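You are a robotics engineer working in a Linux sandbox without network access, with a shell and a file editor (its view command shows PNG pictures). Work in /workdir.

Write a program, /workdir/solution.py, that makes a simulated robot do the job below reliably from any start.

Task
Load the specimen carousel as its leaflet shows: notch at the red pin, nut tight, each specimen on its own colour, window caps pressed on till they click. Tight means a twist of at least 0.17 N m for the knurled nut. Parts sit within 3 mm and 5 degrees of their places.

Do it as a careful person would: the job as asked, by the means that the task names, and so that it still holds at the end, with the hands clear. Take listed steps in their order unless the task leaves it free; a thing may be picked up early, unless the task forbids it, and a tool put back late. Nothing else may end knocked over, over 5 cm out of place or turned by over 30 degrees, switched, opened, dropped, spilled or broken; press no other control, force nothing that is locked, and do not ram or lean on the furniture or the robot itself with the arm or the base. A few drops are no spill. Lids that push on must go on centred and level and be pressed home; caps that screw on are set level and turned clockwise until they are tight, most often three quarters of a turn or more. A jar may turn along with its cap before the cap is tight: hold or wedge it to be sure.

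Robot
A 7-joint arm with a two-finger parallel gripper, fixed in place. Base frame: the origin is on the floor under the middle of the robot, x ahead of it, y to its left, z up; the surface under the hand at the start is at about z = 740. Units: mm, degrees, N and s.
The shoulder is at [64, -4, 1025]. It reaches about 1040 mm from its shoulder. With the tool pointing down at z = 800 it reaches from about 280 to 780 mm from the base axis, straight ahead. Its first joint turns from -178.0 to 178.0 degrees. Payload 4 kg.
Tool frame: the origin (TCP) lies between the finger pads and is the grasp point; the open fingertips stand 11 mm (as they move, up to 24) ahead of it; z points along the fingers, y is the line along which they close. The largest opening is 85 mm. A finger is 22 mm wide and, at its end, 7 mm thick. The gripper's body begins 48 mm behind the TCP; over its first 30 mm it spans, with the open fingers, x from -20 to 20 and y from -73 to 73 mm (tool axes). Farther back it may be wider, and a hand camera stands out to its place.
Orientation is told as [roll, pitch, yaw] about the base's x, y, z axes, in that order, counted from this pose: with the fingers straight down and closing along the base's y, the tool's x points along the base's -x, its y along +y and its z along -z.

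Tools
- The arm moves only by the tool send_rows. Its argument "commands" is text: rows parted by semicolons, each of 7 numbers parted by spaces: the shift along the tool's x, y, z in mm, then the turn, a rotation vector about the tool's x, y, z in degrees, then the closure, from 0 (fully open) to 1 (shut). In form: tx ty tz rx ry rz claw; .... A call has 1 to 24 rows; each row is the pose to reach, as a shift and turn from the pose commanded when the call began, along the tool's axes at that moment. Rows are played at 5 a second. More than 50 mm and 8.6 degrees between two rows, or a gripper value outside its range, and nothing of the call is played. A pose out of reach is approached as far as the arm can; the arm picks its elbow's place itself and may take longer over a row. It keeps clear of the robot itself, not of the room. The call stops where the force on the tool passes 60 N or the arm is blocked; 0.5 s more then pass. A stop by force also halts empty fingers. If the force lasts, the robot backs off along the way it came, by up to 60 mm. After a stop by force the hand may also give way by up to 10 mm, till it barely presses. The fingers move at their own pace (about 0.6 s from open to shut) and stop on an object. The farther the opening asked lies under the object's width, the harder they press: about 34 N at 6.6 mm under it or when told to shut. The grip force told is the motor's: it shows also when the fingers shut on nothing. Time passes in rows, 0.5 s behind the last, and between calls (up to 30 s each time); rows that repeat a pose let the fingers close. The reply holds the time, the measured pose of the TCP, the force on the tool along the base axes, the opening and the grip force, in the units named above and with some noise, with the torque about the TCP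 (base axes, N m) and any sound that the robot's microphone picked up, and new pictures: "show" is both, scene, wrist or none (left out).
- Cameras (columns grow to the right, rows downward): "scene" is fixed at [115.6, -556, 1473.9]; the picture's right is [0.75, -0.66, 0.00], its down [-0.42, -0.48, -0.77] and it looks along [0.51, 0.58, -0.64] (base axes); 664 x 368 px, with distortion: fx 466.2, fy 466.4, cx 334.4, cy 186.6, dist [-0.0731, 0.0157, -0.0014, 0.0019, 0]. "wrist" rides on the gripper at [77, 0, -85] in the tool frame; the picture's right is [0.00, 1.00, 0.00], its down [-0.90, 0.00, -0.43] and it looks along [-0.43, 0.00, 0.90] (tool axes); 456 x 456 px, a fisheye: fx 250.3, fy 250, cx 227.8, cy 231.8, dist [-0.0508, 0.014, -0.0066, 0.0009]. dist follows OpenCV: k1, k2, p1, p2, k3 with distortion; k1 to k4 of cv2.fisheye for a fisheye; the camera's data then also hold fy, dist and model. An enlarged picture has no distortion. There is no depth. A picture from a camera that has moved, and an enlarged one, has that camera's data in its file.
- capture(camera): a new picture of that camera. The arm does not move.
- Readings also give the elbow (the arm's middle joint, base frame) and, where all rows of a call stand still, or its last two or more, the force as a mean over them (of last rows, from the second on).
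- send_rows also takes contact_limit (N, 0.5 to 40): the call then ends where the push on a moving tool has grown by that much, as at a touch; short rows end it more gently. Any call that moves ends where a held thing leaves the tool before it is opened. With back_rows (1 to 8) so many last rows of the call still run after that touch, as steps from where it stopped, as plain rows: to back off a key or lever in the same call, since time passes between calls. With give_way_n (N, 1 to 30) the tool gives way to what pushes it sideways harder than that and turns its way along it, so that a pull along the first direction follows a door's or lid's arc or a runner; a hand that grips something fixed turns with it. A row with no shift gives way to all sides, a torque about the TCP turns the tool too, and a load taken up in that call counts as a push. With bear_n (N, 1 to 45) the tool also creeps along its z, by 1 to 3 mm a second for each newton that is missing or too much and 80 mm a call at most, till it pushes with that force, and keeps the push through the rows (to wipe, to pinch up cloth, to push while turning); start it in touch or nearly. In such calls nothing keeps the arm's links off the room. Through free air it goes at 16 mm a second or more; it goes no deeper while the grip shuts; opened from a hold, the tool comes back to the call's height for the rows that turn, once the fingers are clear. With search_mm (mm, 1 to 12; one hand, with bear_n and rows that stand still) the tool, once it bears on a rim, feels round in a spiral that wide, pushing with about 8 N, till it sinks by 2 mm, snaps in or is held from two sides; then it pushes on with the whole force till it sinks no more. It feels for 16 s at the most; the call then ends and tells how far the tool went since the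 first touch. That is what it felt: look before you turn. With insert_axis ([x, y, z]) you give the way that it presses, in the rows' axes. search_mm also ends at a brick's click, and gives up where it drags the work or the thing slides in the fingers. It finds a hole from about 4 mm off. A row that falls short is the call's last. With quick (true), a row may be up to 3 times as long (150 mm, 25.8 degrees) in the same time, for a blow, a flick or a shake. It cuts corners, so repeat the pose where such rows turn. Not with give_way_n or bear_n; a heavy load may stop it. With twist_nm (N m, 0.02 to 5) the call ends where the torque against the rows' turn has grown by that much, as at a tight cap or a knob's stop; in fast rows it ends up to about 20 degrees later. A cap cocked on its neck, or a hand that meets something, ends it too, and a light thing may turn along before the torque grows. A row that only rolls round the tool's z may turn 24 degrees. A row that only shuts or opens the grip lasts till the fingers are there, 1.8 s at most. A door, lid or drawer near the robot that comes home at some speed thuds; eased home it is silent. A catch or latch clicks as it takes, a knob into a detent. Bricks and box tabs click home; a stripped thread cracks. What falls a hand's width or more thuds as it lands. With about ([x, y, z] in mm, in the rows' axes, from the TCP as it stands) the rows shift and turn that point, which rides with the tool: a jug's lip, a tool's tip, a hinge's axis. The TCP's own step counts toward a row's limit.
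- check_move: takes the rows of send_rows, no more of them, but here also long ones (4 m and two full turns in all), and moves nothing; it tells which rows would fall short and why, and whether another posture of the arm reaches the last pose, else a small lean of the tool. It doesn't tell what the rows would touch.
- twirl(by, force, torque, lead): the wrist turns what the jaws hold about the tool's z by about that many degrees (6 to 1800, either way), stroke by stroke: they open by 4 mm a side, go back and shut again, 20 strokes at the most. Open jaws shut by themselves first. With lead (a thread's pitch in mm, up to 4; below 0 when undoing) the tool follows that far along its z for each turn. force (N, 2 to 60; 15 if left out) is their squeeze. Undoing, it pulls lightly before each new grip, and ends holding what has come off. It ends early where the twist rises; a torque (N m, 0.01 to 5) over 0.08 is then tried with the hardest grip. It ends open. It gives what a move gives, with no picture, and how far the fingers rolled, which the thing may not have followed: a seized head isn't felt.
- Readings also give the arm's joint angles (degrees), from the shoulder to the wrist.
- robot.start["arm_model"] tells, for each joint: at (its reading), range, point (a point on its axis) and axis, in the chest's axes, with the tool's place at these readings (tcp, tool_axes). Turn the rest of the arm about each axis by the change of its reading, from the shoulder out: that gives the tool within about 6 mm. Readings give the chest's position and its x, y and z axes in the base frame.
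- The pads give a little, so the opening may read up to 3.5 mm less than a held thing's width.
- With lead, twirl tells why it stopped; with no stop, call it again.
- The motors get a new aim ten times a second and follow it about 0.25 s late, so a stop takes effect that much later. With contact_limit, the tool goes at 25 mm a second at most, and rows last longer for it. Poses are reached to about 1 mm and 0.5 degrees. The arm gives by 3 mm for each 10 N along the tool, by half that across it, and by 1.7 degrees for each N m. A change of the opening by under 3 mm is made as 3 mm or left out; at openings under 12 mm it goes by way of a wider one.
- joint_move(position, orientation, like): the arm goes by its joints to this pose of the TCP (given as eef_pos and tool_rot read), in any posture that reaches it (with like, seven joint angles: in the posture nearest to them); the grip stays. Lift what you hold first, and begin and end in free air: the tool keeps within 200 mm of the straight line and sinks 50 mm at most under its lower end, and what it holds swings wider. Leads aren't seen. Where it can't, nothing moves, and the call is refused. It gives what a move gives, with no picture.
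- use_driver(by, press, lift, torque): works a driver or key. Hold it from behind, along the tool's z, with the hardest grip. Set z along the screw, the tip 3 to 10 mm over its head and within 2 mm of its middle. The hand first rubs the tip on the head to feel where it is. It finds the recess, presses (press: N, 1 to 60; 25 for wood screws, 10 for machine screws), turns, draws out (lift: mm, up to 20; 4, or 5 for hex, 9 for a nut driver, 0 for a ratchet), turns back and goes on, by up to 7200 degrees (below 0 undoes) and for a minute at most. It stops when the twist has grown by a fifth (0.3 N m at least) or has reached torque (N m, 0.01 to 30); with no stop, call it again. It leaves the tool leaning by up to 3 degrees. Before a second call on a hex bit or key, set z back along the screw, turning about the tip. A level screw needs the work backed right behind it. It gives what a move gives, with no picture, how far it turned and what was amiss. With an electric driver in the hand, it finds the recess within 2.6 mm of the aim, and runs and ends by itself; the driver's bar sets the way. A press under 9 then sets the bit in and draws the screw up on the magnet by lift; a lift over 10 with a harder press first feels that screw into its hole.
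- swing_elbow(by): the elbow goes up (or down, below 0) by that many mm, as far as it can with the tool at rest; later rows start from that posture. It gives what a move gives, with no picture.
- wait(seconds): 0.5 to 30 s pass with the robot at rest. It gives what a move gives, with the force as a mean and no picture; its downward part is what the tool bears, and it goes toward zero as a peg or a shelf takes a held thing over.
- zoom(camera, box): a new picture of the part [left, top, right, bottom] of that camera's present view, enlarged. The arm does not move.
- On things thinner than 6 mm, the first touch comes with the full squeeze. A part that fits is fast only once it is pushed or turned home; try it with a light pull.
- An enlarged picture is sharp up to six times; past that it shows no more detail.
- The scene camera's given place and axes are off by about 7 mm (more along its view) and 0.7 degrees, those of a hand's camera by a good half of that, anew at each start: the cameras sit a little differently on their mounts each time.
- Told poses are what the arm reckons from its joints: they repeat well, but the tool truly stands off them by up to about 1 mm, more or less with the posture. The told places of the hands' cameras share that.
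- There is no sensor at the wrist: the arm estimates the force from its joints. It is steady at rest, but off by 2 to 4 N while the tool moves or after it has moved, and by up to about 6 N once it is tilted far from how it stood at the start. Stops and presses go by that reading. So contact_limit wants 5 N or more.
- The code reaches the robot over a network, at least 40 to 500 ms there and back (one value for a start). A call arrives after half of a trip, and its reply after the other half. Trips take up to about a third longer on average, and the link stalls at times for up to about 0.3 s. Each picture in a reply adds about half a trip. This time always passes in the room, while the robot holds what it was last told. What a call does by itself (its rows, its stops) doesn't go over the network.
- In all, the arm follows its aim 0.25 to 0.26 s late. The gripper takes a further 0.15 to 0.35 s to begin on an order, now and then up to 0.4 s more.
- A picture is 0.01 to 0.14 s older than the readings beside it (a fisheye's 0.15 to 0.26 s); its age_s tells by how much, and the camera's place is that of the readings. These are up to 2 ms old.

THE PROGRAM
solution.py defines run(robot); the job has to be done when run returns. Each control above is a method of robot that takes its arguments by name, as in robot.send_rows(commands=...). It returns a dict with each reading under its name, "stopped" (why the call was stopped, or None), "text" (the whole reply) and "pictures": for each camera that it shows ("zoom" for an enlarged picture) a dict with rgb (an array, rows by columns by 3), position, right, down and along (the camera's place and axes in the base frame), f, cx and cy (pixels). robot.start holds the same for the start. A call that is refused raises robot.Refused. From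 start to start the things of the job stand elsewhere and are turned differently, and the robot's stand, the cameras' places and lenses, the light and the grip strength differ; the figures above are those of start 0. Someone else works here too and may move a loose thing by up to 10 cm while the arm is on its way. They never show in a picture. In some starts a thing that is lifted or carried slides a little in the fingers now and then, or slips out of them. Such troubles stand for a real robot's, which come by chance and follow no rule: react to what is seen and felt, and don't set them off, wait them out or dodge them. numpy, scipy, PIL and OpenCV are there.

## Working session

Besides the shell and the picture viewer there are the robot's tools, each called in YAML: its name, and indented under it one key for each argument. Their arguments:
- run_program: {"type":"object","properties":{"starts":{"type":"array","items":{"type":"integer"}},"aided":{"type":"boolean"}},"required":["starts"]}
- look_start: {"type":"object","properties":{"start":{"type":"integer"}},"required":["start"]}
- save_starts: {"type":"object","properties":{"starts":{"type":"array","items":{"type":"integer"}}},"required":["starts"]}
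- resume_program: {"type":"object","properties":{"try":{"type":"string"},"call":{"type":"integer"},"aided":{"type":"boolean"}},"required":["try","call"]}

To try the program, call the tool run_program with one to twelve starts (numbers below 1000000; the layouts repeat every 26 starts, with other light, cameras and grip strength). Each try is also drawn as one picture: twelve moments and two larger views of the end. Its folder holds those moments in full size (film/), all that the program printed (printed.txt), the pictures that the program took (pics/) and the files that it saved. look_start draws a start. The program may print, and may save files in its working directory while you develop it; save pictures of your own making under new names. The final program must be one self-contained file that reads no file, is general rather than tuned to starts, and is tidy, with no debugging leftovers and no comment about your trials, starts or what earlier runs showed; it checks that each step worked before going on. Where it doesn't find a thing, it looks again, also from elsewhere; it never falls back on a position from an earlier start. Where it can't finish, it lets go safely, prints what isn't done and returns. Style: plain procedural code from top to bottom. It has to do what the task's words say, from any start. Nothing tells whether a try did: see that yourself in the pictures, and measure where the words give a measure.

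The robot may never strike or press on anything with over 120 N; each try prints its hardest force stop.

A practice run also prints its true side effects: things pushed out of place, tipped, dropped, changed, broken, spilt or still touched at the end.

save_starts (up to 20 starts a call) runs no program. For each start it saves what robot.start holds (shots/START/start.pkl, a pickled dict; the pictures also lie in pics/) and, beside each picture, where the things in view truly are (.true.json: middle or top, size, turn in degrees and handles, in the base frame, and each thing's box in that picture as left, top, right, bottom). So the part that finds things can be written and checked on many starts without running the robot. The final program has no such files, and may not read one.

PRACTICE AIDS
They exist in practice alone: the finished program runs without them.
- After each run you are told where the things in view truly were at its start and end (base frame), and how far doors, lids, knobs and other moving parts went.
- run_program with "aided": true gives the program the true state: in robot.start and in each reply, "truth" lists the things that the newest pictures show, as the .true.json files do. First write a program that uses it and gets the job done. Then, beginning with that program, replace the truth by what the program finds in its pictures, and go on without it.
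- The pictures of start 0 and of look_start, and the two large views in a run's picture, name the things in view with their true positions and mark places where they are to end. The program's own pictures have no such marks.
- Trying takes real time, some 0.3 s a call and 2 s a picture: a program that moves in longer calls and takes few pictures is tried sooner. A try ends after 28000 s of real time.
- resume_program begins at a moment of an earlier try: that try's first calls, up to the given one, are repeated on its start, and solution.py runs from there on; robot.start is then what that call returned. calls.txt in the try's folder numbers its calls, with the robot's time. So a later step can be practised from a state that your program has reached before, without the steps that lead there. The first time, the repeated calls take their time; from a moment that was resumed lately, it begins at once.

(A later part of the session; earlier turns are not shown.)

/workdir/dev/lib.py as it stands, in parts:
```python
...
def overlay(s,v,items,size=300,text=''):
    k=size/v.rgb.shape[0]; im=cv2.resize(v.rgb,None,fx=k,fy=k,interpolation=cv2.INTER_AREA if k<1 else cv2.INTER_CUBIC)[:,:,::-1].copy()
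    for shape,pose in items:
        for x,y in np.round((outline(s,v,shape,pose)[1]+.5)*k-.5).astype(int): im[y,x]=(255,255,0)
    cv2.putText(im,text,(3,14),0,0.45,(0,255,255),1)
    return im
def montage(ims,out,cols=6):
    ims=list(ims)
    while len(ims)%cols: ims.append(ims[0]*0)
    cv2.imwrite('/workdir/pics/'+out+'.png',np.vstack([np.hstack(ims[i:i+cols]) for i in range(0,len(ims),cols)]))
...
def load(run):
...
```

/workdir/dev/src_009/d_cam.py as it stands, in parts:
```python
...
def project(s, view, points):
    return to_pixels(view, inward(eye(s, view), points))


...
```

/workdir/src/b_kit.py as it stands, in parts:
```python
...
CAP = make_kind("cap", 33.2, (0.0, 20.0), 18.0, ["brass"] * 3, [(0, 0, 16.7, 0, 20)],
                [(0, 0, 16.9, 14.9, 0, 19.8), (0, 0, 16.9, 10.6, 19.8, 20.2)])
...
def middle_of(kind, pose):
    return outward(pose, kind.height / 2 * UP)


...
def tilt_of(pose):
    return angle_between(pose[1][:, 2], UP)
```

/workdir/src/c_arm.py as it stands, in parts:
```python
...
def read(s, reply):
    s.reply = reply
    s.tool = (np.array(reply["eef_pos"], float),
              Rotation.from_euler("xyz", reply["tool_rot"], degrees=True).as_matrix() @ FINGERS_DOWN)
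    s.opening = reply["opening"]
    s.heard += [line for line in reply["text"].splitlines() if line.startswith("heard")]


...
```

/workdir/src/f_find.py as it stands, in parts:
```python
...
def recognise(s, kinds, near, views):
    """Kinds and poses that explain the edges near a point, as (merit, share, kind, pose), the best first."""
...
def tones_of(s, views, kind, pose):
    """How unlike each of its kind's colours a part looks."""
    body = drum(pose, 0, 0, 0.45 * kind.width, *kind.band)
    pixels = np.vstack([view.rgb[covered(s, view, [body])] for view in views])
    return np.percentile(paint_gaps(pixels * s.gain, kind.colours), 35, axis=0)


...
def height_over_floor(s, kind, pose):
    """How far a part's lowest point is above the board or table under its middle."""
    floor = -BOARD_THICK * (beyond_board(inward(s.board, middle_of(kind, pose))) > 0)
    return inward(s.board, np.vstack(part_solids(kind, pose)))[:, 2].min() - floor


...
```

```bash
cd /workdir && cat src/j_hand.py src/k_main.py dev/dbg.py dev/inject.py dev/lib.py dev/ev.sh dev/build.py
```

```text
# ---------------------------------------------------------------- handling parts

def descend(s, pose, start, end, step, limit):
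    """Go straight down from `start` to `end` mm over a pose. False if the tool touched something first."""
    heights = np.linspace(start, end, int((start - end) / step) + 2)[1:]
    return play(s, [raised(pose, height) for height in heights], contact_limit=limit)


def rise(s, by):
    rows = [within_reach(s, pose) for pose in between(s, s.aim, raised(s.aim, by), 12.0)]
    for _ in range(2):
        if glide(s, rows + rows[-1:]) or s.held:
            break
        rows = rows[-1:]


def release(s):
    move_fingers(s, s.held.kind.width + 2 * RELEASE_GAP)
    s.held = None


def pose_in_hand(s):
    return chain(s.tool, inverse(s.held.hold))


def still_held(s):
    """Whether the part is in the fingers. If it has slipped out, it is noted as being where that was felt."""
    if s.held and not grips(s, s.held.kind):
        s.held.pose, s.held = pose_in_hand(s), None
    return bool(s.held)


def pick(s, part, hold):
    """Take a last look at a part, grip it and lift it. True if it is in the hand."""
    kind = part.kind
    set_opening(s, kind.width + 2 * part.gap)
    if not travel(s, raised(chain(part.pose, hold), 32)):
        s.failed.append(chain(part.pose, hold))
        return False
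    views = [look(s, middle_of(kind, part.pose), kind.radius + 16)]
    seen = fit(s, kind.shape, part.pose, views, [3, 3, 0.05, 0, 0, 3], span=6)
    if match(s, kind.shape, seen, views)[1] < 0.6 or not is_near(seen, part.pose, 3.0):
        s.failed.append(chain(part.pose, hold))
        return False
    grip = chain(seen, hold)
    free = descend(s, grip, 32, 12, 5, 10)
    s.aim = s.tool
    if free and descend(s, grip, 12, 0, 3, 8):
        move_fingers(s, 0.0)
        if grips(s, kind):
            part.hold = chain(hold, (inward(grip, s.tool[0]) * [1, 0, 1], np.eye(3)))
            s.held = part
        else:
            move_fingers(s, kind.width + 2 * part.gap)
    if not s.held:
        s.failed.append(grip)
    rise(s, 30)
    return still_held(s)


def measure_hold(s):
    """Look how the part sits in the fingers by now. Gives the picture, with the part masked, and whether it slid.

    One picture tells little along the line of sight, so a part counts as having slid only if it shows lower or turned.
    """
    kind, expected, axes = s.held.kind, pose_in_hand(s), s.tool[1]
    middle = middle_of(kind, expected)
    views = [look(s, middle, max(42, kind.radius))]
    tries = [fit(s, kind.shape, nudged(expected, middle, [0 * UP, pitch * axes[:, 1]]), views, [3, 0.6, 3, 2, 6, 2],
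                 span=9, axes=axes) for pitch in (0, -15, 15, -30, 30)]
    seen = max(tries, key=lambda pose: merit(*match(s, kind.shape, pose, views)))
    sight, shift = unit(middle - eye(s, views[0])[0]), middle_of(kind, seen) - middle
    turned = angle_between(seen[1][:, 2], expected[1][:, 2]) > 7 or abs(shift @ sight) > 6.5
    sunk = (shift - (shift @ sight) * sight)[2] < -0.9
    if not turned:
        play = [0.05, 0.6, 6] if sunk else [0.7, 0.6, 0.05]
        seen = fit(s, kind.shape, expected, views, play + [1.5 * (kind is STUB), 1.0 if kind is PLATE else 0.1, 2],
                   span=9 if sunk else 4, axes=axes)
    s.held.hold = chain(inverse(seen), s.tool)
    return hide(s, views[0], finger_solids(views[0]) + part_solids(kind, seen)), turned or sunk


def insert(s, pose, goal):
    """Lower the held part to a pose, feeling for the opening if it catches. True if it went in."""
    tool = chain(pose, s.held.hold)
    if not glide(s, [raised(tool, goal.entry + 7)] + [raised(tool, goal.entry + 3)] * 2):
        return False
    if descend(s, tool, goal.entry + 3, 0.0 if goal.drop else -2.5, 1.5, 7):
        glide(s, [raised(s.aim, s.tool[0][2] - s.aim[0][2])])
    if goal.entry and grips(s, s.held.kind) and s.tool[0][2] - tool[0][2] > 2.0 + (s.held.kind is CAP):
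        play(s, [s.aim] * 8, bear_n=14, search_mm=4, insert_axis=(-UP @ s.aim[1]).round(4).tolist())
        s.aim = s.tool
        if not s.reply["stopped"]:
            glide(s, [raised(s.aim, 0.45 * max(s.reply["force"][2], 0.0))])
    return s.tool[0][2] - tool[0][2] < (max(0.5 * goal.entry, 2.5) if goal.entry else 5.0)


def has_room(s, tool):
    """Whether the hand, with its fingers on the held part, fits in at a pose."""
    return headroom(s, relief(s, s.held), hand_points(s.held.kind.width + RELEASE_GAP), stacked([tool]))[0] > -2.0


def put(s, pose, goal):
    """Carry the held part to a goal and set it in there. True if it is there, still gripped."""
    for _ in range(3):
        if not travel(s, raised(chain(pose, s.held.hold), goal.entry + 12)):
            break
        view, slid = measure_hold(s)
        if goal.final and s.held.kind is not PLATE:
            on_plate = inward(s.carousel, pose[0])
            measure_carousel(s, [view])
            pose = (outward(s.carousel, on_plate), pose[1])
        if slid and goal.final and s.held.kind is NUT or not has_room(s, chain(pose, s.held.hold)):
            break
        done = insert(s, pose, goal)
        if done or not still_held(s):
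            return still_held(s)
        rise(s, goal.entry + 12)
    return False


def set_aside(s):
    """Put the held part down, just as it hangs, where there is room, and let go."""
    part = s.held
    for (at, _), _ in resting_places(s, part, True):
        if still_held(s):
            pose = pose_about(part.kind, at, pose_in_hand(s)[1])
            pose = raised(pose, -height_over_floor(s, part.kind, pose))
            drop = max(0.0, pose[0][2] + 2 - outward(chain(pose, part.hold), hand_points(s.opening))[:, 2].min())
            if put(s, raised(pose, drop), make_goal(pose, drop=drop)):
                break
    if still_held(s):
        part.pose = pose_in_hand(s)
        release(s)
        rise(s, 30)


def tighten(s):
    """Run the nut down its thread. True once it resists the full twist without turning further."""
    for _ in range(8):
        read(s, s.robot.twirl(by=1800, force=15, torque=TIGHT, lead=1.0))
        s.aim = s.tool
        if "twist" in (s.reply["stopped"] or "") and abs(s.reply["fingers rolled"]) < 45:
            return True
        if s.opening < NUT.width - 4:
            break
    return False


def clicked(s):
    """Whether a click was heard since this was last asked."""
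    heard, s.heard = s.heard, []
    return any(word in line for line in heard for word in ("snap", "click"))


def press(s, seat):
    """Push a cap home with both fingertips on its rim. True if it clicks."""
    at = seat_pose(s, seat)[0]
    tool = min([(at + (CAP.height + fingertip(22.0)) * UP, tool_axes(bearing(at - s.carousel[0]) + side))
                for side in (0, 180)], key=lambda pose: strain(s, pose))
    set_opening(s, 22.0)
    for force in (30, 45, 45):
        if travel(s, raised(tool, 12)):
            descend(s, tool, 12, -3, 2, 6)
            play(s, [s.aim] * 10, bear_n=force)
            s.aim = s.tool
            rise(s, 45)
            if clicked(s):
                return True
    return False


# ---------------------------------------------------------------- the job

def find_again(s, part, sure=False):
    """Find a part anew, first below where it was last known. Unless that is `sure`, all else is looked at too."""
    s.parts = [other for other in s.parts if other is not part]
    found = add_part(s, [part.kind], landing(s, part.kind, middle_of(part.kind, part.pose)))
    if not (found and sure):
        take_stock(s, survey(s, SURVEYS[0]))
        search(s, part.kind)


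def carry(s, part, seat, hold, pose, goal):
    """One move of a part, to its seat or to a resting place, with a look at how it went."""
    s.heard = []
    placed = pick(s, part, hold) and put(s, pose, goal)
    if placed:
        part.pose = raised(pose, -goal.drop)
        if goal.final and part.kind.name in FASTENED:
            seat.fast = tighten(s) if part.kind is NUT else clicked(s)
        release(s)
        rise(s, 30)
    elif still_held(s):
        set_aside(s)
    if not (placed and goal.final and confirm(s, part, seat)):
        find_again(s, part, placed and not goal.final)


def confirm(s, part, seat):
    """Finish a part's seating and check it. True if it sits home."""
    part.pose = seat_pose(s, seat)
    if part.kind is NUT:
        withdraw(s)
    if part.kind is CAP and not seat.fast:
        seat.fast = press(s, seat)
    views = view_seat(s, seat)
    if not looks_home(s, seat, views):
        return False
    occupy(s, seat, part)
    measure_carousel(s, views)
    if part.kind is PLATE:
        s.seats = [seat] + read_seats(s, views)
    return True


def pairings(s, kind):
    """The loose parts of a kind, each with the open seat of its colour; upright ones first."""
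    parts = [part for part in s.parts if part.kind is kind and not part.seated]
    seats = [seat for seat in s.seats if seat.kind is kind and not seat.part]
    gaps = [[part.tones[seat.colour] + distance_to(part, seat_pose(s, seat)[0]) / 1e4 for seat in seats] for part in parts]
    pairs = [(parts[i], seats[j]) for i, j in zip(*linear_sum_assignment(gaps))] if parts else []
    return sorted(pairs, key=lambda pair: (tilt_of(pair[0].pose) > 8, pair[1].colour))


def advance(s, kind):
    """Make one move toward having the parts of a kind seated. False if there is none to make."""
    if not pairings(s, kind):
        search(s, kind)
    for part, seat in pairings(s, kind):
        if is_home(s, seat, part.pose) and confirm(s, part, seat):
            return True
        for gap in PICK_GAPS:
            part.gap = gap
            _, hold, pose, goal = next_move(s, part, part.pose, raised(seat_pose(s, seat), THREAD * (kind is NUT)))
            if goal:
                carry(s, part, seat, hold, pose, goal)
                return True
    return False


def fill(s, kind):
    """Bring all parts of a kind to their seats. True if they are there."""
    for _ in range(10 + 4 * len(kind.colours)):
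        if all(seat.part for seat in s.seats if seat.kind is kind) or not advance(s, kind):
            break
    return all(seat.part for seat in s.seats if seat.kind is kind)


def final_check(s):
    """Look at the loaded carousel, and take up again what doesn't sit home. True if all does."""
    views = view_carousel(s)
    measure_carousel(s, views)
    for seat in [seat for seat in s.seats if seat.kind is CAP or seat.kind is STUB]:
        part = vacate(seat)
        if looks_home(s, seat, views):
            occupy(s, seat, part)
        else:
            find_again(s, part)
    return all(seat.part for seat in s.seats)


def load_carousel(s):
    """Do the leaflet's steps in their order. Gives what isn't done."""
    views = find_stand(s)
    if not views:
        return ["the stand was not found, so nothing is loaded"]
    s.carousel = raised(s.stand, PLATE_SEAT)
    s.seats = make_seats(PLATE, [(0, 0)], 0.0, [0])
    take_stock(s, views)
    for kind in KINDS:
        search(s, kind)
    for _ in range(3):
        for kind in KINDS:
            if not fill(s, kind):
                return [f"a {kind.name} is not in its seat, and the steps after it are left out"]
        if final_check(s):
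            return [f"a {seat.kind.name} is not fast" for seat in s.seats if not seat.fast]
    return ["not all parts sit home"]


def run(robot):
    s = SimpleNamespace(robot=robot, heard=[], claw=0.0, held=None, parts=[], seats=[], failed=[])
    read(s, robot.start)
    s.aim, s.wrist = s.tool, make_view(s, robot.start["pictures"]["wrist"])
    measure_arm(s)
    undone = load_carousel(s)
    withdraw(s)
    print("Not done: " + "; ".join(undone) if undone else "The carousel is loaded.")


# ================= debugging (not part of the final program)
import pickle as _pk, time as _time, traceback as _tb
_D = SimpleNamespace(f=None, depth=0, s=None, views=[], truth={}, events=[], last_share=None)
np.set_printoptions(precision=1, suppress=True, linewidth=250)
def _log(*a):
    t = _D.s.reply["t"] if _D.s is not None and hasattr(_D.s, "reply") else 0
    print(f"{t:7.1f} " + "  " * _D.depth + " ".join(str(x) for x in a), file=_D.f, flush=True)
def _pose(p):
    s = _D.s
    return f"b{inward(s.board, p[0])} tilt {tilt_of(p):.1f}@{bearing(p[1][:,2]):.0f}"
def _show(x):
    if isinstance(x, SimpleNamespace):
        if hasattr(x, "robot"): return ""
        if hasattr(x, "band"): return x.name
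        if hasattr(x, "tones"): return f"<{x.kind.name} {x.kind.colours[int(np.argmin(x.tones))]} {min(x.tones):.2f} {_pose(x.pose)}{_terr(x.kind, x.pose)}>"
        if hasattr(x, "colour"): return f"seat({x.kind.name} {x.kind.colours[x.colour]})"
        if hasattr(x, "final"): return f"goal(final={x.final} entry={x.entry} drop={x.drop} {_pose(x.pose)})"
        if hasattr(x, "rgb"): return f"v{getattr(x, 'n', '?')}"
        return "ns"
    if isinstance(x, tuple) and len(x) == 2 and np.shape(x[1]) == (3, 3): return f"({np.array(x[0])} lean {angle_between(x[1][:,2], -UP):.0f})"
    if isinstance(x, (list, tuple)): return "[" + " ".join(_show(y) for y in x[:16]) + "]"
    if isinstance(x, (float, np.floating)): return f"{x:.2f}"
    return str(x)
_NAMES = {'mount': 'polished mount', 'nut': 'knurled nut', 'stub': 'tall stub', 'cap': 'window cap', 'plate': 'carousel plate'}
def _terr(kind, pose):
    T = [t for t in _D.truth if t['name'] == _NAMES[kind.name]]
    if not T: return ""
    m = middle_of(kind, pose); t = min(T, key=lambda t: np.linalg.norm(m - t['centre']))
    return f" err{m - t['centre']} ttilt {t['tilt']}"
def _wrap(name, pre=True, event=None):
    f = globals()[name]
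    def g(*a, **k):
        if a and hasattr(a[0], "robot"): _D.s = a[0]
        args = " ".join(_show(x) for x in a)
        if pre: _log(name, args)
        _D.depth += 1; t0 = _time.process_time()
        try: r = f(*a, **k)
        finally: _D.depth -= 1
        _log("=" if pre else name + " " + args + " ->", _show(r), f"({name})" if pre else "", f"{_time.process_time()-t0:.0f}cpu" if _time.process_time()-t0 > 3 else "")
        if event and event(r): _D.events.append(f"{_D.s.reply['t']:.0f}:{name}({' '.join(x.kind.name for x in a if hasattr(x,'kind')) or (_D.s.held.kind.name if _D.s.held else '')})")
        return r
    globals()[name] = g
_no = lambda r: not r
for _n in "find_stand take_stock inspect carry measure_hold final_check".split(): _wrap(_n)
for _n in "pick put insert tighten press confirm".split(): _wrap(_n, event=_no)
for _n in "find_again set_aside".split(): _wrap(_n, event=lambda r: True)
_wrap("survey"); _wrap("find_spots", False); _wrap("comb"); _wrap("has_room", False, _no); _wrap("looks_home", False, _no); _wrap("swing_to", False, _no); _wrap("read_seats", False)
_nm = next_move
def next_move(s, part, pose, seat, stops=2):
    r = _nm(s, part, pose, seat, stops)
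    if stops == 2:
        _log("plan", f"{r[0]:.1f}", _show(r[3]), *([] if r[3] is None else ["pitch", round(angle_between(r[1][1][:, 2], -UP)), "inhand", inward(r[1], np.mean(part.kind.band) * UP), "j", posture(s, chain(pose, r[1])).round(), posture(s, chain(r[2], r[1])).round()]))
    return r
_match = match
def match(s, shape, pose, views, reach=4):
    r = _match(s, shape, pose, views, reach)
    import sys
    if sys._getframe(1).f_code.co_name not in ("recognise", "<lambda>"): _log(f"match {r[0]:.0f} {r[1]:.2f}", _pose(pose), _show(views))
    return r
_mh = measure_hold
def measure_hold(s):
    h = s.held.hold; k = s.held.kind; before = inward(s.tool, middle_of(k, pose_in_hand(s))); p0 = pose_in_hand(s)
    r, slid = _mh(s)
    p1 = pose_in_hand(s); hid = r.hidden; hide(s, r, []); sh = _match(s, k.shape, p1, [r])[1]; r.hidden = hid
    r.held = (k.name, p0, p1)
    _log("hold shift", (inward(s.tool, middle_of(k, p1)) - before).round(2).tolist(), "turn", turn_of(p1[1] @ p0[1].T) @ s.tool[1], f"share {sh:.2f}", _terr(k, p1), "SLID" * bool(slid))
    if slid: _D.events.append(f"{s.reply['t']:.0f}:slid({k.name})")
    return r, slid
_mc = measure_carousel
def measure_carousel(s, views):
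    p = s.carousel; _mc(s, views)
    _log("carousel shift", (s.carousel[0] - p[0]).round(2).tolist(), f"yaw {turn_of(s.carousel[1] @ p[1].T)[2]:.2f}", "at", inward(s.stand, s.carousel[0]), "share %.0f %.2f" % _match(s, make_shape(seated_tubes(s), NOTCH, 2.0), s.carousel, views))
_zb = zoom_box
def zoom_box(s, middle, half):
    v = _zb(s, middle, half); v.n = _D.n - 1; _D.views.append(v); return v
class _Rb:
    def __init__(self, r): self.r = r; self.start = r.start; self.Refused = r.Refused
    def __getattr__(self, k):
        f = getattr(self.r, k)
        def g(**kw):
            r = f(**kw); _D.n += 1
            if r.get("truth"): _D.truth = r["truth"]
            keys = ("t:", "eef_pos", "tool_rot", "force:", "ft_torque", "opening", "finger_force", "joint angles", "elbow", "chest", "joints allow", "mean force", "truth")
            extra = " | ".join(l for l in r["text"].split("\n") if not l.startswith(keys))
            opts = {a: b for a, b in kw.items() if a != "commands"}
            if k != "zoom" and (opts or extra or r.get("stopped")) and "eef_pos" in r:
                _log(f"#{_D.n-1}", k, opts if k != "joint_move" else "", "p", r["eef_pos"], "F", r["force"], "open", r["opening"], "q", np.round(r["joint angles"]).astype(int).tolist(), extra[:260].replace("; the commanded pose now lies on the row's line, as far along as the tool got", "").replace("the force on the tool changed by as much as was asked", "touch"))
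            if "heard" in extra and "snap" not in extra or r.get("stopped") and "as much as was asked" not in r["stopped"] and k != "twirl" and "search_mm" not in kw: _D.events.append(f"{r['t']:.0f}:{extra[:70]}")
            if "search_mm" in kw: _D.events.append(f"{r['t']:.0f}:search({_D.s.held.kind.name})")
            return r
        return g
_glide = glide
def glide(s, poses):
    r = _glide(s, poses)
    if not r: _log("glide failed", f"#{_D.n-1}", _show(poses[-1]), _show(s.tool), s.reply["joint angles"], s.reply["stopped"])
    return r
_run = run
def run(robot):
    _D.f = open("trace.txt", "w"); _D.n = 2; _D.events = []; _D.views = []; _D.depth = 0
    try: _run(_Rb(robot))
    except Exception: print(_tb.format_exc()[-900:]); _log(_tb.format_exc())
    s = _D.s
    print(f"t={s.reply['t']:.0f}", "; ".join(_D.events).replace("stopped in row", "row").replace("; the commanded pose is", "").replace("the held thing left the tool", "left")[:900])
    for v in _D.views: v.smooth = v.maps = v.hidden = None; v.rgb = cv2.imencode(".png", v.rgb)[1]
    _pk.dump(dict(views=_D.views, **{k: getattr(s, k, None) for k in ("mount", "board", "stand", "gain", "leaflets", "carousel")}), open("log.pkl", "wb"))

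# ---- practice only: drop parts near the carousel on purpose to exercise the recovery
_travel = travel
_I = SimpleNamespace(rng=None, count=0)
_CHANCE = {"plate": 0.0, "nut": 0.4, "mount": 0.25, "cap": 0.25, "stub": 0.35}
def travel(s, goal):
    if _I.rng is None: _I.rng = np.random.default_rng(int(abs(s.robot.start["pictures"]["wrist"]["rgb"].sum())))
    far = lambda p: np.linalg.norm((p[0] - s.stand[0])[:2])
    if s.held and far(goal) < 70 and far(s.aim) > 70 and _I.rng.random() < _CHANCE[s.held.kind.name] and _I.count < 6:
        _I.count += 1
        rows = route(s, goal)
        fine = [r for a, b in zip([s.aim] + rows, rows) for r in between(s, a, b, 6.0)]
        k = _I.rng.choice([i for i, r in enumerate(fine) if far(r) < 95])
        j = min(range(len(rows)), key=lambda i: np.linalg.norm(rows[i][0] - fine[k][0]))
        glide(s, rows[:j] + [fine[k]] * 2)
        _log("INJECT", _pose(pose_in_hand(s))); _D.events.append(f"{s.reply['t']:.0f}:INJECT({s.held.kind.name} R{far(s.tool):.0f})")
        move_fingers(s, s.held.kind.width + 8); glide(s, [raised(s.aim, 12), raised(s.aim, 24)]); move_fingers(s, 0.0)
        return False
    return _travel(s, goal)
import glob,pickle,json,sys,time
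for _f in sorted(glob.glob('/workdir/src/*.py')): exec(compile(open(_f).read(),_f,'exec'))
def fake(start):
    s=SimpleNamespace(robot=SimpleNamespace(start=start),heard=[],seats=[],failed=[],held=None,parts=[],mount=(np.zeros(3),np.eye(3)))
    read(s,start); measure_arm(s); s.wrist=make_view(s,start['pictures']['wrist']); return s
def load8(st):
    d=pickle.load(open(f'/workdir/runs/008_start{st}/log.pkl','rb'))
    s=fake(pickle.load(open(f'/workdir/shots/{st}/start.pkl','rb')))
    for _,v,_ in d['log']: v.smooth=v.maps=None; hide(s,v,finger_solids(v))
    return s,d
def overlay(s,v,items,size=300,text=''):
    k=size/v.rgb.shape[0]; im=cv2.resize(v.rgb,None,fx=k,fy=k,interpolation=cv2.INTER_AREA if k<1 else cv2.INTER_CUBIC)[:,:,::-1].copy()
    for shape,pose in items:
        for x,y in np.round((outline(s,v,shape,pose)[1]+.5)*k-.5).astype(int): im[y,x]=(255,255,0)
    cv2.putText(im,text,(3,14),0,0.45,(0,255,255),1)
    return im
def montage(ims,out,cols=6):
    ims=list(ims)
    while len(ims)%cols: ims.append(ims[0]*0)
    cv2.imwrite('/workdir/pics/'+out+'.png',np.vstack([np.hstack(ims[i:i+cols]) for i in range(0,len(ims),cols)]))
np.set_printoptions(precision=2,suppress=True,linewidth=160)

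def load(run):
    d=pickle.load(open(f'/workdir/runs/{run}/log.pkl','rb'))
    s=fake(pickle.load(open(f'/workdir/shots/0/start.pkl','rb')))
    s.views={}
    for k,x in d.items():
        if k!='views': setattr(s,k,x)
    for v in d['views']:
        v.rgb=cv2.imdecode(v.rgb,1); hide(s,v,finger_solids(v)); s.views[v.n]=v
    return s
#!/bin/bash
# ev.sh run t0 t1 : condensed trace
grep -E "plan |inspect\)|find_again |comb |survey  |left the tool|glide failed|has_room.*False|set_aside|heard: thud|INJECT|SLID|False \(|nudge|search_mm|Error|looks_home.*False" /workdir/runs/$1/trace.txt | grep -v "= None (find_again\|= None (comb\|= None (set_aside\|= None (inspect" | sed -e 's/  */ /g' -e 's/; the commanded.*//' -e 's/survey .*/survey/' -e 's/comb .*/comb/' | awk -v a=${2:-0} -v b=${3:-99999} '$1>=a && $1<=b' | cut -c1-${4:-210}
import sys,glob
parts=sorted(glob.glob('/workdir/src/*.py'))
open('/workdir/solution.py','w').write(''.join(open(f).read() for f in parts+sys.argv[1:]))
```

View /workdir/start0/pics/000_scene.png

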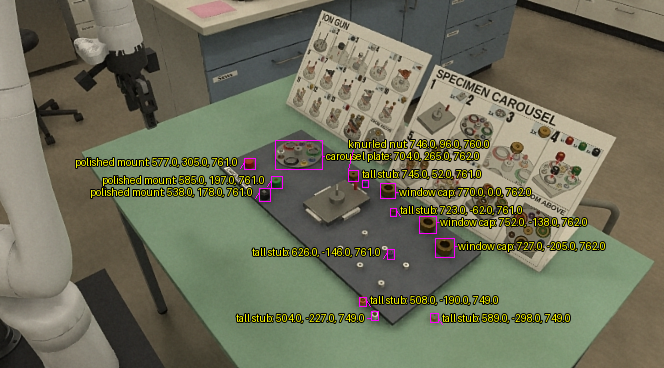

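```bash
cd /workdir && ls runs/ runs/012_start2 runs/012_start8 && dev/ev.sh 012_start2 600 1300 170 | head -70
```

```text
runs/:
002_start1
003_start0
004_start0
005_start0
006_start0
007_start0
008_start0
008_start1
008_start12
008_start3
008_start5
008_start6
008_start7
008_start9
009_start1
009_start10
009_start11
009_start5
010_start5
011_start0
011_start12
011_start3
011_start6
011_start7
011_start9
012_start2
012_start35
012_start4
012_start8

runs/012_start2:
calls.txt
film
film.png
log.pkl
pics
printed.txt
solution.py
trace.txt

runs/012_start8:
calls.txt
film
film.png
pics
printed.txt
solution.py
trace.txt
 670.2 plan 2.7 goal(final=True entry=5.5 drop=0.0 b[20.3 34.7 33.1] tilt 0.0@178) pitch 0 inhand [ 0. 0. 23.6] j [26. 51. 0. 77. 0. 52. -1.] [ 3. 53. 0. 65. 0. 62. 1.]
 701.1 plan 2.7 goal(final=True entry=5.5 drop=0.0 b[ 19.4 -34.5 33. ] tilt 0.0@168) pitch 0 inhand [ 0. 0. 23.6] j [17. 42. 0. 99. 0. 39. -2.] [-3. 53. 0. 65. 0. 62. -2.
 732.5 plan 2.7 goal(final=True entry=5.5 drop=0.0 b[-39.8 1. 33. ] tilt 0.0@166) pitch 0 inhand [ 0. 0. 23.6] j [20. 49. 0. 83. 0. 48. -0.] [-0. 46. 0. 81. 0. 53. -1.]
 747.8 INJECT b[-76.5 36.2 48.8] tilt 0.1@94
 751.9 = False (put) 
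 751.9 find_again <mount black 0.10 b[-76.7 36.8 72.1] tilt 0.0@0 err[52.1 -0. 69.1] ttilt 89> False
 758.3 survey
 807.4 = <mount black 0.09 b[-137.7 35.5 12.5] tilt 90.0@-1 err[ 0.2 -1.3 0.5] ttilt 89> (inspect) 
 807.4 plan 21.1 goal(final=False entry=0.0 drop=0 b[-213.4 -8.9 0.5] tilt 90.0@100) pitch 90 inhand [-0. 0. 20.6] j [ 4. 41. 0. 102. -1. 37. -4.] [ -0. 36. 0. 119. -0. 2
 857.3 find_again <mount black 0.09 b[-213.4 -8.9 0.5] tilt 90.0@100 err[-1.3 -1.3 0.5] ttilt 90> True
 878.2 = <mount black 0.11 b[-212.4 -8.7 0.5] tilt 90.0@100 err[-0.2 -1.2 0.5] ttilt 90> (inspect) 
 878.2 plan 16.3 goal(final=False entry=0.0 drop=3 b[ 20. 200. 3.] tilt 0.0@166) pitch 60 inhand [-2.5 -0. 20.6] j [ 25. 43. 0. 118. 50. 39. 30.] [ 16. 58. 0. 121. 3. -60
 934.9 find_again <mount black 0.11 b[ 20. 200. 0.] tilt 0.0@166 err[ 0.4 -1.1 -0. ] ttilt 0> True
 943.2 = <mount black 0.16 b[ 19.7 199.7 -0. ] tilt 0.0@35 err[ 0.1 -1.4 -0. ] ttilt 0> (inspect) 
 943.2 plan 2.7 goal(final=True entry=5.5 drop=0.0 b[-39.8 1. 33. ] tilt 0.0@166) pitch 0 inhand [ 0. 0. 23.6] j [18. 60. 0. 57. 0. 63. 2.] [-0. 46. 0. 81. 0. 53. -1.]
 974.4 plan 2.5 goal(final=True entry=18.0 drop=0.0 b[20.3 34.8 33.1] tilt 0.0@168) pitch 0 inhand [ 2.5 -0. 22. ] j [-4. 72. 0. 29. 0. 79. -1.] [ 3. 53. 0. 65. 0. 62. 96
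 1009.7 glide failed #383 ([674.3 32.8 873.6] lean 0) ([673.6 32.8 853.7] lean 0) [-17.6, 61.8, -54.2, 61.0, 47.1, 77.6, 30.0] None
 1018.5 plan 1.5 goal(final=True entry=18.0 drop=0.0 b[-40. 0.8 33. ] tilt 0.0@171) pitch 0 inhand [ 0. 0. 22.] j [-16. 68. 0. 38. 0. 74. 1.] [ -0. 46. 0. 81. 0. 53. -46.
 1053.3 glide failed #404 ([613.6 1.1 873.6] lean 0) ([612.5 -0.7 855.6] lean 0) [-23.1, 51.2, -44.8, 78.3, 36.9, 65.4, -26.5] None
 1062.2 plan 4.5 goal(final=True entry=18.0 drop=0.0 b[ 19.8 -34.6 33. ] tilt 0.0@172) pitch 10 inhand [ 0. 0. 23.] j [-19. 69. 0. 37. 0. 64. -2.] [ -1. 47. 0. 80. 6. 44.
 1077.5 INJECT b[ 34.3 -63. 69.5] tilt 0.2@1
 1081.7 = False (put) 
 1081.7 find_again <cap brass 0.09 b[ 34.4 -62.4 93.7] tilt 0.3@19 err[-23. 47.5 93.7] ttilt 180> False
 1090.8 survey
 1155.4 survey
 1231.0 comb
```

```bash
cd /workdir && awk '$1>=1081 && $1<=1160' runs/012_start2/trace.txt | cut -c1-260 | head -50
```

```text
 1081.7   = False (put) 
 1081.7   find_again  <cap brass 0.09 b[ 34.4 -62.4  93.7] tilt 0.3@19 err[-23.   47.5  93.7] ttilt 180> False
 1081.7     inspect  [cap] [687.  -64.5 762. ]
 1090.8     = None (inspect) 
 1090.8     survey  [[-130 0] [-130 250] [70 250] [70 0] [70 -250] [-130 -250]]
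 1110.5     = [v425 v427 v429 v431 v433 v435] (survey) 
 1110.5     take_stock  [v425 v427 v429 v431 v433 v435]
 1110.5       find_spots  [v425 v427 v429 v431 v433 v435] [<plate steel 0.10 b[ 0.1  0.2 28. ] tilt 0.0@172 err[-0.1 -1.8  0.5] ttilt 0> <mount red 0.22 b[20.5 34.7 33. ] tilt 0.0@172 err[-0.6 -1.5 -0. ] ttilt 0> <mount green 0.12 b[ 19.8 -34.6  33. ] tilt 0.0
 1110.5       inspect  [cap] [664.9  75.6 761. ]
 1118.9       = None (inspect) 
 1118.9       inspect  [cap] [616.3 -63.7 761. ]
 1126.7       = None (inspect) 
 1126.7       inspect  [cap] [648.4 -75.5 761. ]
 1135.5       = None (inspect) 
 1135.5       inspect  [cap] [677.5 -75.6 761. ]
 1141.6       = None (inspect) 
 1141.6       inspect  [cap] [ 709.5 -113.1  761. ]
 1148.0       = None (inspect) 
 1148.0       inspect  [cap] [645.2  68.5 761. ]
 1155.4       = None (inspect) 
 1155.4     = None (take_stock) 6cpu
 1155.4     survey  [[-60 -135] [-60 135] [60 135] [60 400] [-200 400] [-260 135] [-260 -135] [-200 -400] [60 -400] [60 -135]]
```

View /workdir/runs/012_start2/film.png

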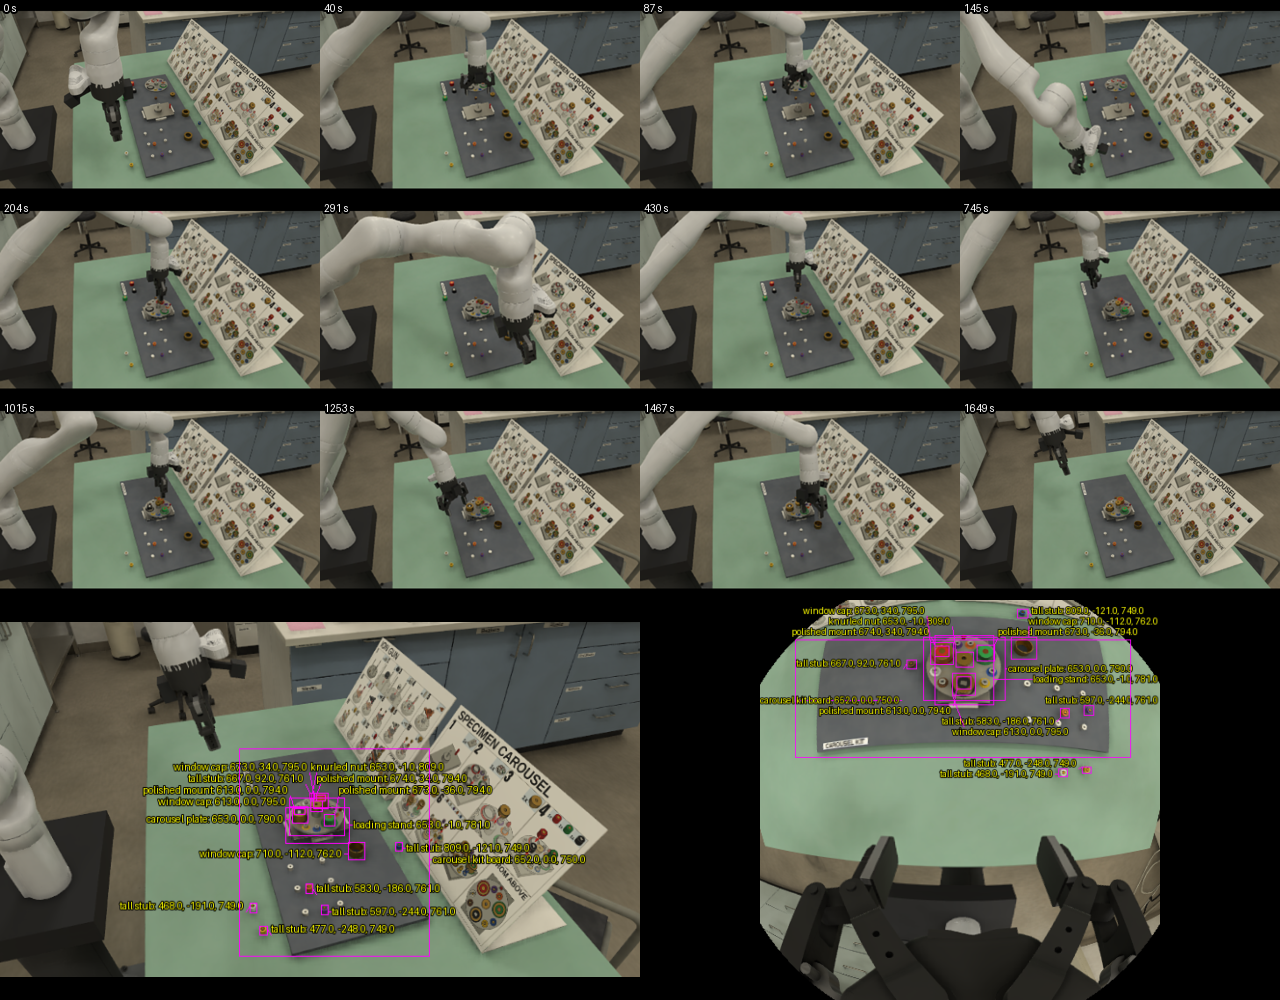

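```bash
cd /workdir && cat > dev/t_inv.py <<'E'
exec(open('/workdir/dev/lib.py').read())
s=load('012_start2')
near=np.array([709.5,-113.1,761])
ns=[n for n,v in s.views.items() if 436<n<470 and np.linalg.norm(project(s,v,near)-np.array(v.rgb.shape[1::-1])/2)<40]
print(ns)
vs=[s.views[n] for n in ns[:2]]
r=recognise(s,[CAP],near,vs)
for m,sh,k,p in r: print(round(m),round(sh,2),middle_of(k,p),tilt_of(p).round(1),tones_of(s,vs,k,p), height_over_floor(s,k,p))
montage([overlay(s,v,[],450) for v in vs]+[overlay(s,v,[(CAP.shape,r[0][3])],450) for v in vs],'inv',4)
E
python dev/t_inv.py
```

```text
[453, 455]
182 0.8 [ 709.65 -113.19  761.17] 178.7 [0.47 0.47 0.47] -1.1943457701522828
181 0.79 [ 709.65 -113.18  761.17] 178.7 [0.47 0.47 0.47] -1.1992929786184254
7 0.56 [ 710.28 -113.51  762.8 ] 165.4 [0.46 0.46 0.46] -3.0736501805062897
3 0.55 [ 709.64 -113.19  761.02] 0.4 [0.47 0.47 0.47] -1.0934113887059396
2 0.55 [ 710.28 -113.1   761.24] 170.0 [0.47 0.47 0.47] -3.482718473816182
-5 0.54 [ 710.41 -113.14  762.33] 166.1 [0.46 0.46 0.46] -3.363876667513175
-24 0.52 [ 710.06 -113.17  761.73] 167.7 [0.47 0.47 0.47] -3.5877905548457263
```

View /workdir/pics/inv.png

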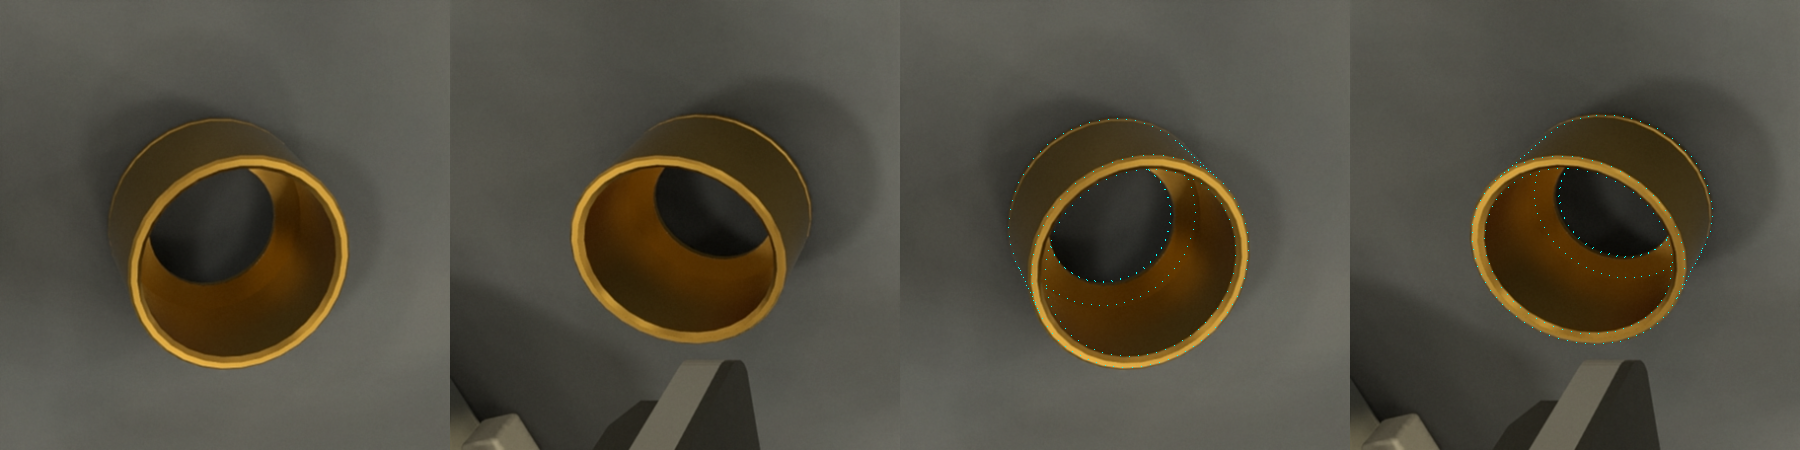

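```bash
cd /workdir && awk '$1>=960 && $1<=1010' runs/012_start4/trace.txt | cut -c1-270 | head -60
```

```text
  980.5       = <stub white 0.20 b[-104.9   89.1   18. ] tilt 180.0@42 err[-85.   40.9 -59. ] ttilt 3> (inspect) 
  980.5     = None (take_stock) 
  980.5   = None (find_again) 5cpu
  980.5 = None (carry) 5cpu
  980.5 plan 4.2 goal(final=True entry=7.0 drop=0.0 b[-33.9  34.3  33.9] tilt 0.0@95) pitch 0 inhand [ 0.  0. 22.] j [-15.  56.   0.  65.  -0.  59.  -0.] [-2. 46.  0. 79.  0. 54. 56.]
  980.5 carry  <stub brown 0.23 b[   6.6 -108.4   -0. ] tilt 0.0@-166 err[0.3 0.2 0. ] ttilt 0> seat(stub brown) ([ 0.   0.  34.7] lean 0) ([619.4 -15.6 785.9] lean 180) goal(final=True entry=7.0 drop=0.0 b[-33.9  34.3  33.9] tilt 0.0@95)
  980.5   pick  <stub brown 0.23 b[   6.6 -108.4   -0. ] tilt 0.0@-166 err[0.3 0.2 0. ] ttilt 0> ([ 0.   0.  34.7] lean 0)
  980.5     #441 send_rows {} p [658.2, -158.2, 818.7] F [0.2, 0.8, 0.2] open 21.5 q [-16, 54, -3, 64, 3, 62, -2] heard: pop
  986.8     match 88 0.96 b[   7.  -108.2   -0. ] tilt 0.0@-155 [v442]
  986.8     #443 send_rows {'contact_limit': 10} p [659.7, -159.0, 798.7] F [0.0, 0.8, -0.1] open 21.5 q [-17, 56, -5, 64, 4, 61, -3] 
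  988.5     #444 send_rows {'contact_limit': 8} p [658.4, -158.5, 786.9] F [-0.2, 1.2, -0.2] open 21.5 q [-17, 56, -4, 65, 4, 59, -3] 
  992.8   = True (pick) 
  992.8   put  ([619.4 -15.6 785.9] lean 180) goal(final=True entry=7.0 drop=0.0 b[-33.9  34.3  33.9] tilt 0.0@95)
  996.4     measure_hold 
  996.4     = [v448 False] (measure_hold) 
  996.4     hold shift [1.34, 0.11, 0.01] turn [ 0.1 -0.  -0. ] share 0.89  err[ 1.3  0.4 -0. ] ttilt 0 
  996.4     carousel shift [-0.14, -0.99, 0.06] yaw 0.23 at [ 0. -1. 28.] share 640 0.83
  996.4     has_room  ([618.1 -17.9 821.2] lean 0) -> True  
  996.4     insert  ([619.1 -16.8 786. ] lean 180) goal(final=True entry=7.0 drop=0.0 b[-33.9  34.3  33.9] tilt 0.0@95)
  997.8       #450 send_rows {'contact_limit': 7} p [618.3, -18.2, 821.5] F [-2.5, 1.3, 5.9] open 12.5 q [-14, 48, -21, 79, 19, 56, 42] 
 1001.0     = True (insert) 
 1001.0   = True (put) 
 1003.7   confirm  <stub brown 0.23 b[-33.9  34.3  33.9] tilt 0.0@95 err[ 1.4  1.4 -0.1] ttilt 0> seat(stub brown)
```

```bash
cd /workdir && awk '$1>=1231 && $1<=1330' runs/012_start2/trace.txt | cut -c1-230 | head -40
```

```text
 1231.0     comb  cap [[574.  -27.4 752. ]
 1231.0       inspect  [cap] [599.4   5.  781.2]
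 1253.7       = None (inspect) 
 1253.7       inspect  [cap] [674.3  20.1 785.8]
 1301.2       = <cap brass 0.15 b[19.8 34.8 32.6] tilt 1.5@7 err[-0.1 -1.3 -0.4] ttilt 0> (inspect) 
 1301.2       inspect  [cap] [687.4  28.6 776.5]
 1322.4       = None (inspect) 
 1322.4       inspect  [cap] [687.   35.8 773.7]
```

```bash
cd /workdir && sed -n 436,446p runs/012_start4/calls.txt | cut -c1-1500; ls runs/012_start4/film; cat runs/012_start4/printed.txt; awk '$1>=880 && $1<=981' runs/012_start4/trace.txt | cut -c1-200 | head -40
```

```text
436 974.0 s zoom
437 979.5 s send_rows
438 980.5 s send_rows
439 980.5 s zoom
440 986.8 s send_rows
441 986.8 s zoom
442 988.5 s send_rows
443 990.0 s send_rows
444 991.4 s send_rows
445 992.8 s send_rows
446 996.4 s send_rows
00_0s.png
01_44s.png
02_71s.png
03_112s.png
04_162s.png
05_208s.png
06_458s.png
07_573s.png
08_790s.png
09_1088s.png
10_1206s.png
11_1370s.png
Not done: a stub is not in its seat, and the steps after it are left out
t=1370 540:row 4: left ; 540:pick(cap); 564:find_again(cap); 622:INJECT(cap R91); 626:put(cap); 676:find_again(cap); 711:row 4: left ; 760:find_again(cap); 769:row 4: left ; 769:pick(cap); 792:find_again(cap); 920:INJECT(stub R59); 924:put(stub); 980:find_again(stub); 987:heard: pop; 1027:INJECT(stub R55); 1031:put(stub); 1078:find_again(stub); 1163:find_again(stub); 1204:slid(stub); 1214:search(stub); 1224:looks_home(stub); 1224:confirm(stub stub); 1272:find_again(stub)
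  882.4   = True (pick) 
  882.4   put  ([694.1 -61.6 786. ] lean 180) goal(final=True entry=7.0 drop=0.0 b[ 41.4 -10.8  34. ] tilt 0.0@137)
  886.8     measure_hold 
  886.8     = [v390 False] (measure_hold) 
  886.8     hold shift [0.23, -0.0, 0.0] turn [ 0.2 -0.   0.1] share 0.94  err[ 1.3  0.7 -0.1] ttilt 1 
  886.8     carousel shift [0.71, 0.19, 0.01] yaw -0.15 at [ 0.7  0.2 28. ] share 744 0.82
  886.8     has_room  ([692.2 -65.7 822.2] lean 10) -> True  
  886.8     insert  ([694.8 -61.6 786. ] lean 180) goal(final=True entry=7.0 drop=0.0 b[ 41.4 -10.8  34. ] tilt 0.0@137)
  888.2       #392 send_rows {'contact_limit': 7} p [691.9, -65.3, 822.3] F [-1.7, 0.4, 4.7] open 12.8 q [-23, 56, -27, 65, 15, 58, 60] 
  891.4     = True (insert) 
  891.4   = True (put) 
  894.1   confirm  <stub orange 0.19 b[ 41.4 -10.8  34. ] tilt 0.0@137 err[ 0.1  0.4 -0. ] ttilt 0> seat(stub orange)
  900.5       match 182 0.98 b[ 41.5 -10.9  33.6] tilt 0.4@52 [v397 v399]
  900.5     looks_home  seat(stub orange) [v397 v399] -> True  
  900.5     carousel shift [-0.54, -0.19, -0.06] yaw 0.11 at [ 0.1 -0.  27.9] share 1849 0.90
  900.5   = True (confirm) 
  900.5 = None (carry) 
  900.5 plan 6.8 goal(final=True entry=7.0 drop=0.0 b[-12.3  46.7  33.9] tilt 0.0@95) pitch 0 inhand [-7.5  0.  22. ] j [-39.  55.   0.  71.  -0.  54. -51.] [  0.  49.   0.  75.   0.  57. 104.]
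  900.5 carry  <stub white 0.05 b[-123.9 -319.5  -12. ] tilt 0.0@-159 err[0.4 0.6 0. ] ttilt 0> seat(stub white) ([-0.  -7.5 34.7] lean 0) ([641.1  -3.5 785.9] lean 180) goal(final=True entry=7.0 drop
  900.5   pick  <stub white 0.05 b[-123.9 -319.5  -12. ] tilt 0.0@-159 err[0.4 0.6 0. ] ttilt 0> ([-0.  -7.5 34.7] lean 0)
  907.7     match 90 0.99 b[-123.6 -319.4  -12. ] tilt 0.0@-149 [v401]
  907.7     #402 send_rows {'contact_limit': 10} p [525.3, -375.1, 786.8] F [-0.1, 0.1, 0.4] open 21.5 q [-32, 54, 14, 71, -14, 56, -42] 
  909.4     #403 send_rows {'contact_limit': 8} p [525.9, -376.3, 774.5] F [-0.6, 0.2, 0.1] open 21.5 q [-32, 55, 14, 71, -14, 55, -42] 
  913.7   = True (pick) 
  913.7   put  ([641.1  -3.5 785.9] lean 180) goal(final=True entry=7.0 drop=0.0 b[-12.3  46.7  33.9] tilt 0.0@95)
  920.4     INJECT b[-19.2  47.6  58.1] tilt 0.5@-89
  924.1   = False (put) 
  924.1   find_again  <stub white 0.05 b[-19.6  48.1  82.8] tilt 0.5@-89 err[-0.2 -1.1 23.8] ttilt 3> False
  924.1     inspect  [stub] [633.8  -2.1 793.9]
  940.9     = None (inspect) 
  940.9     survey  [[-130 0] [-130 250] [70 250] [70 0] [70 -250] [-130 -250]]
  958.7     = [v420 v422 v424 v426 v428 v430] (survey) 
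  958.7     take_stock  [v420 v422 v424 v426 v428 v430]
  958.7       find_spots  [v420 v422 v424 v426 v428 v430] [<plate steel 0.06 b[ 0.   0.3 27.9] tilt 0.0@95 err[0.9 1.  0.4] ttilt 0> <mount red 0.23 b[20.1 34.9 32.9] tilt 0.0@95 err[ 1.3  0.4 -0.1] t
  958.7       inspect  [stub] [547.2  39.9 761. ]
  980.5       = <stub white 0.20 b[-104.9   89.1   18. ] tilt 180.0@42 err[-85.   40.9 -59. ] ttilt 3> (inspect) 
  980.5     = None (take_stock) 
  980.5   = None (find_again) 5cpu
  980.5 = None (carry) 5cpu
  980.5 plan 4.2 goal(final=True entry=7.0 drop=0.0 b[-33.9  34.3  33.9] tilt 0.0@95) pitch 0 inhand [ 0.  0. 22.] j [-15.  56.   0.  65.  -0.  59.  -0.] [-2. 46.  0. 79.  0. 54. 56.]
```

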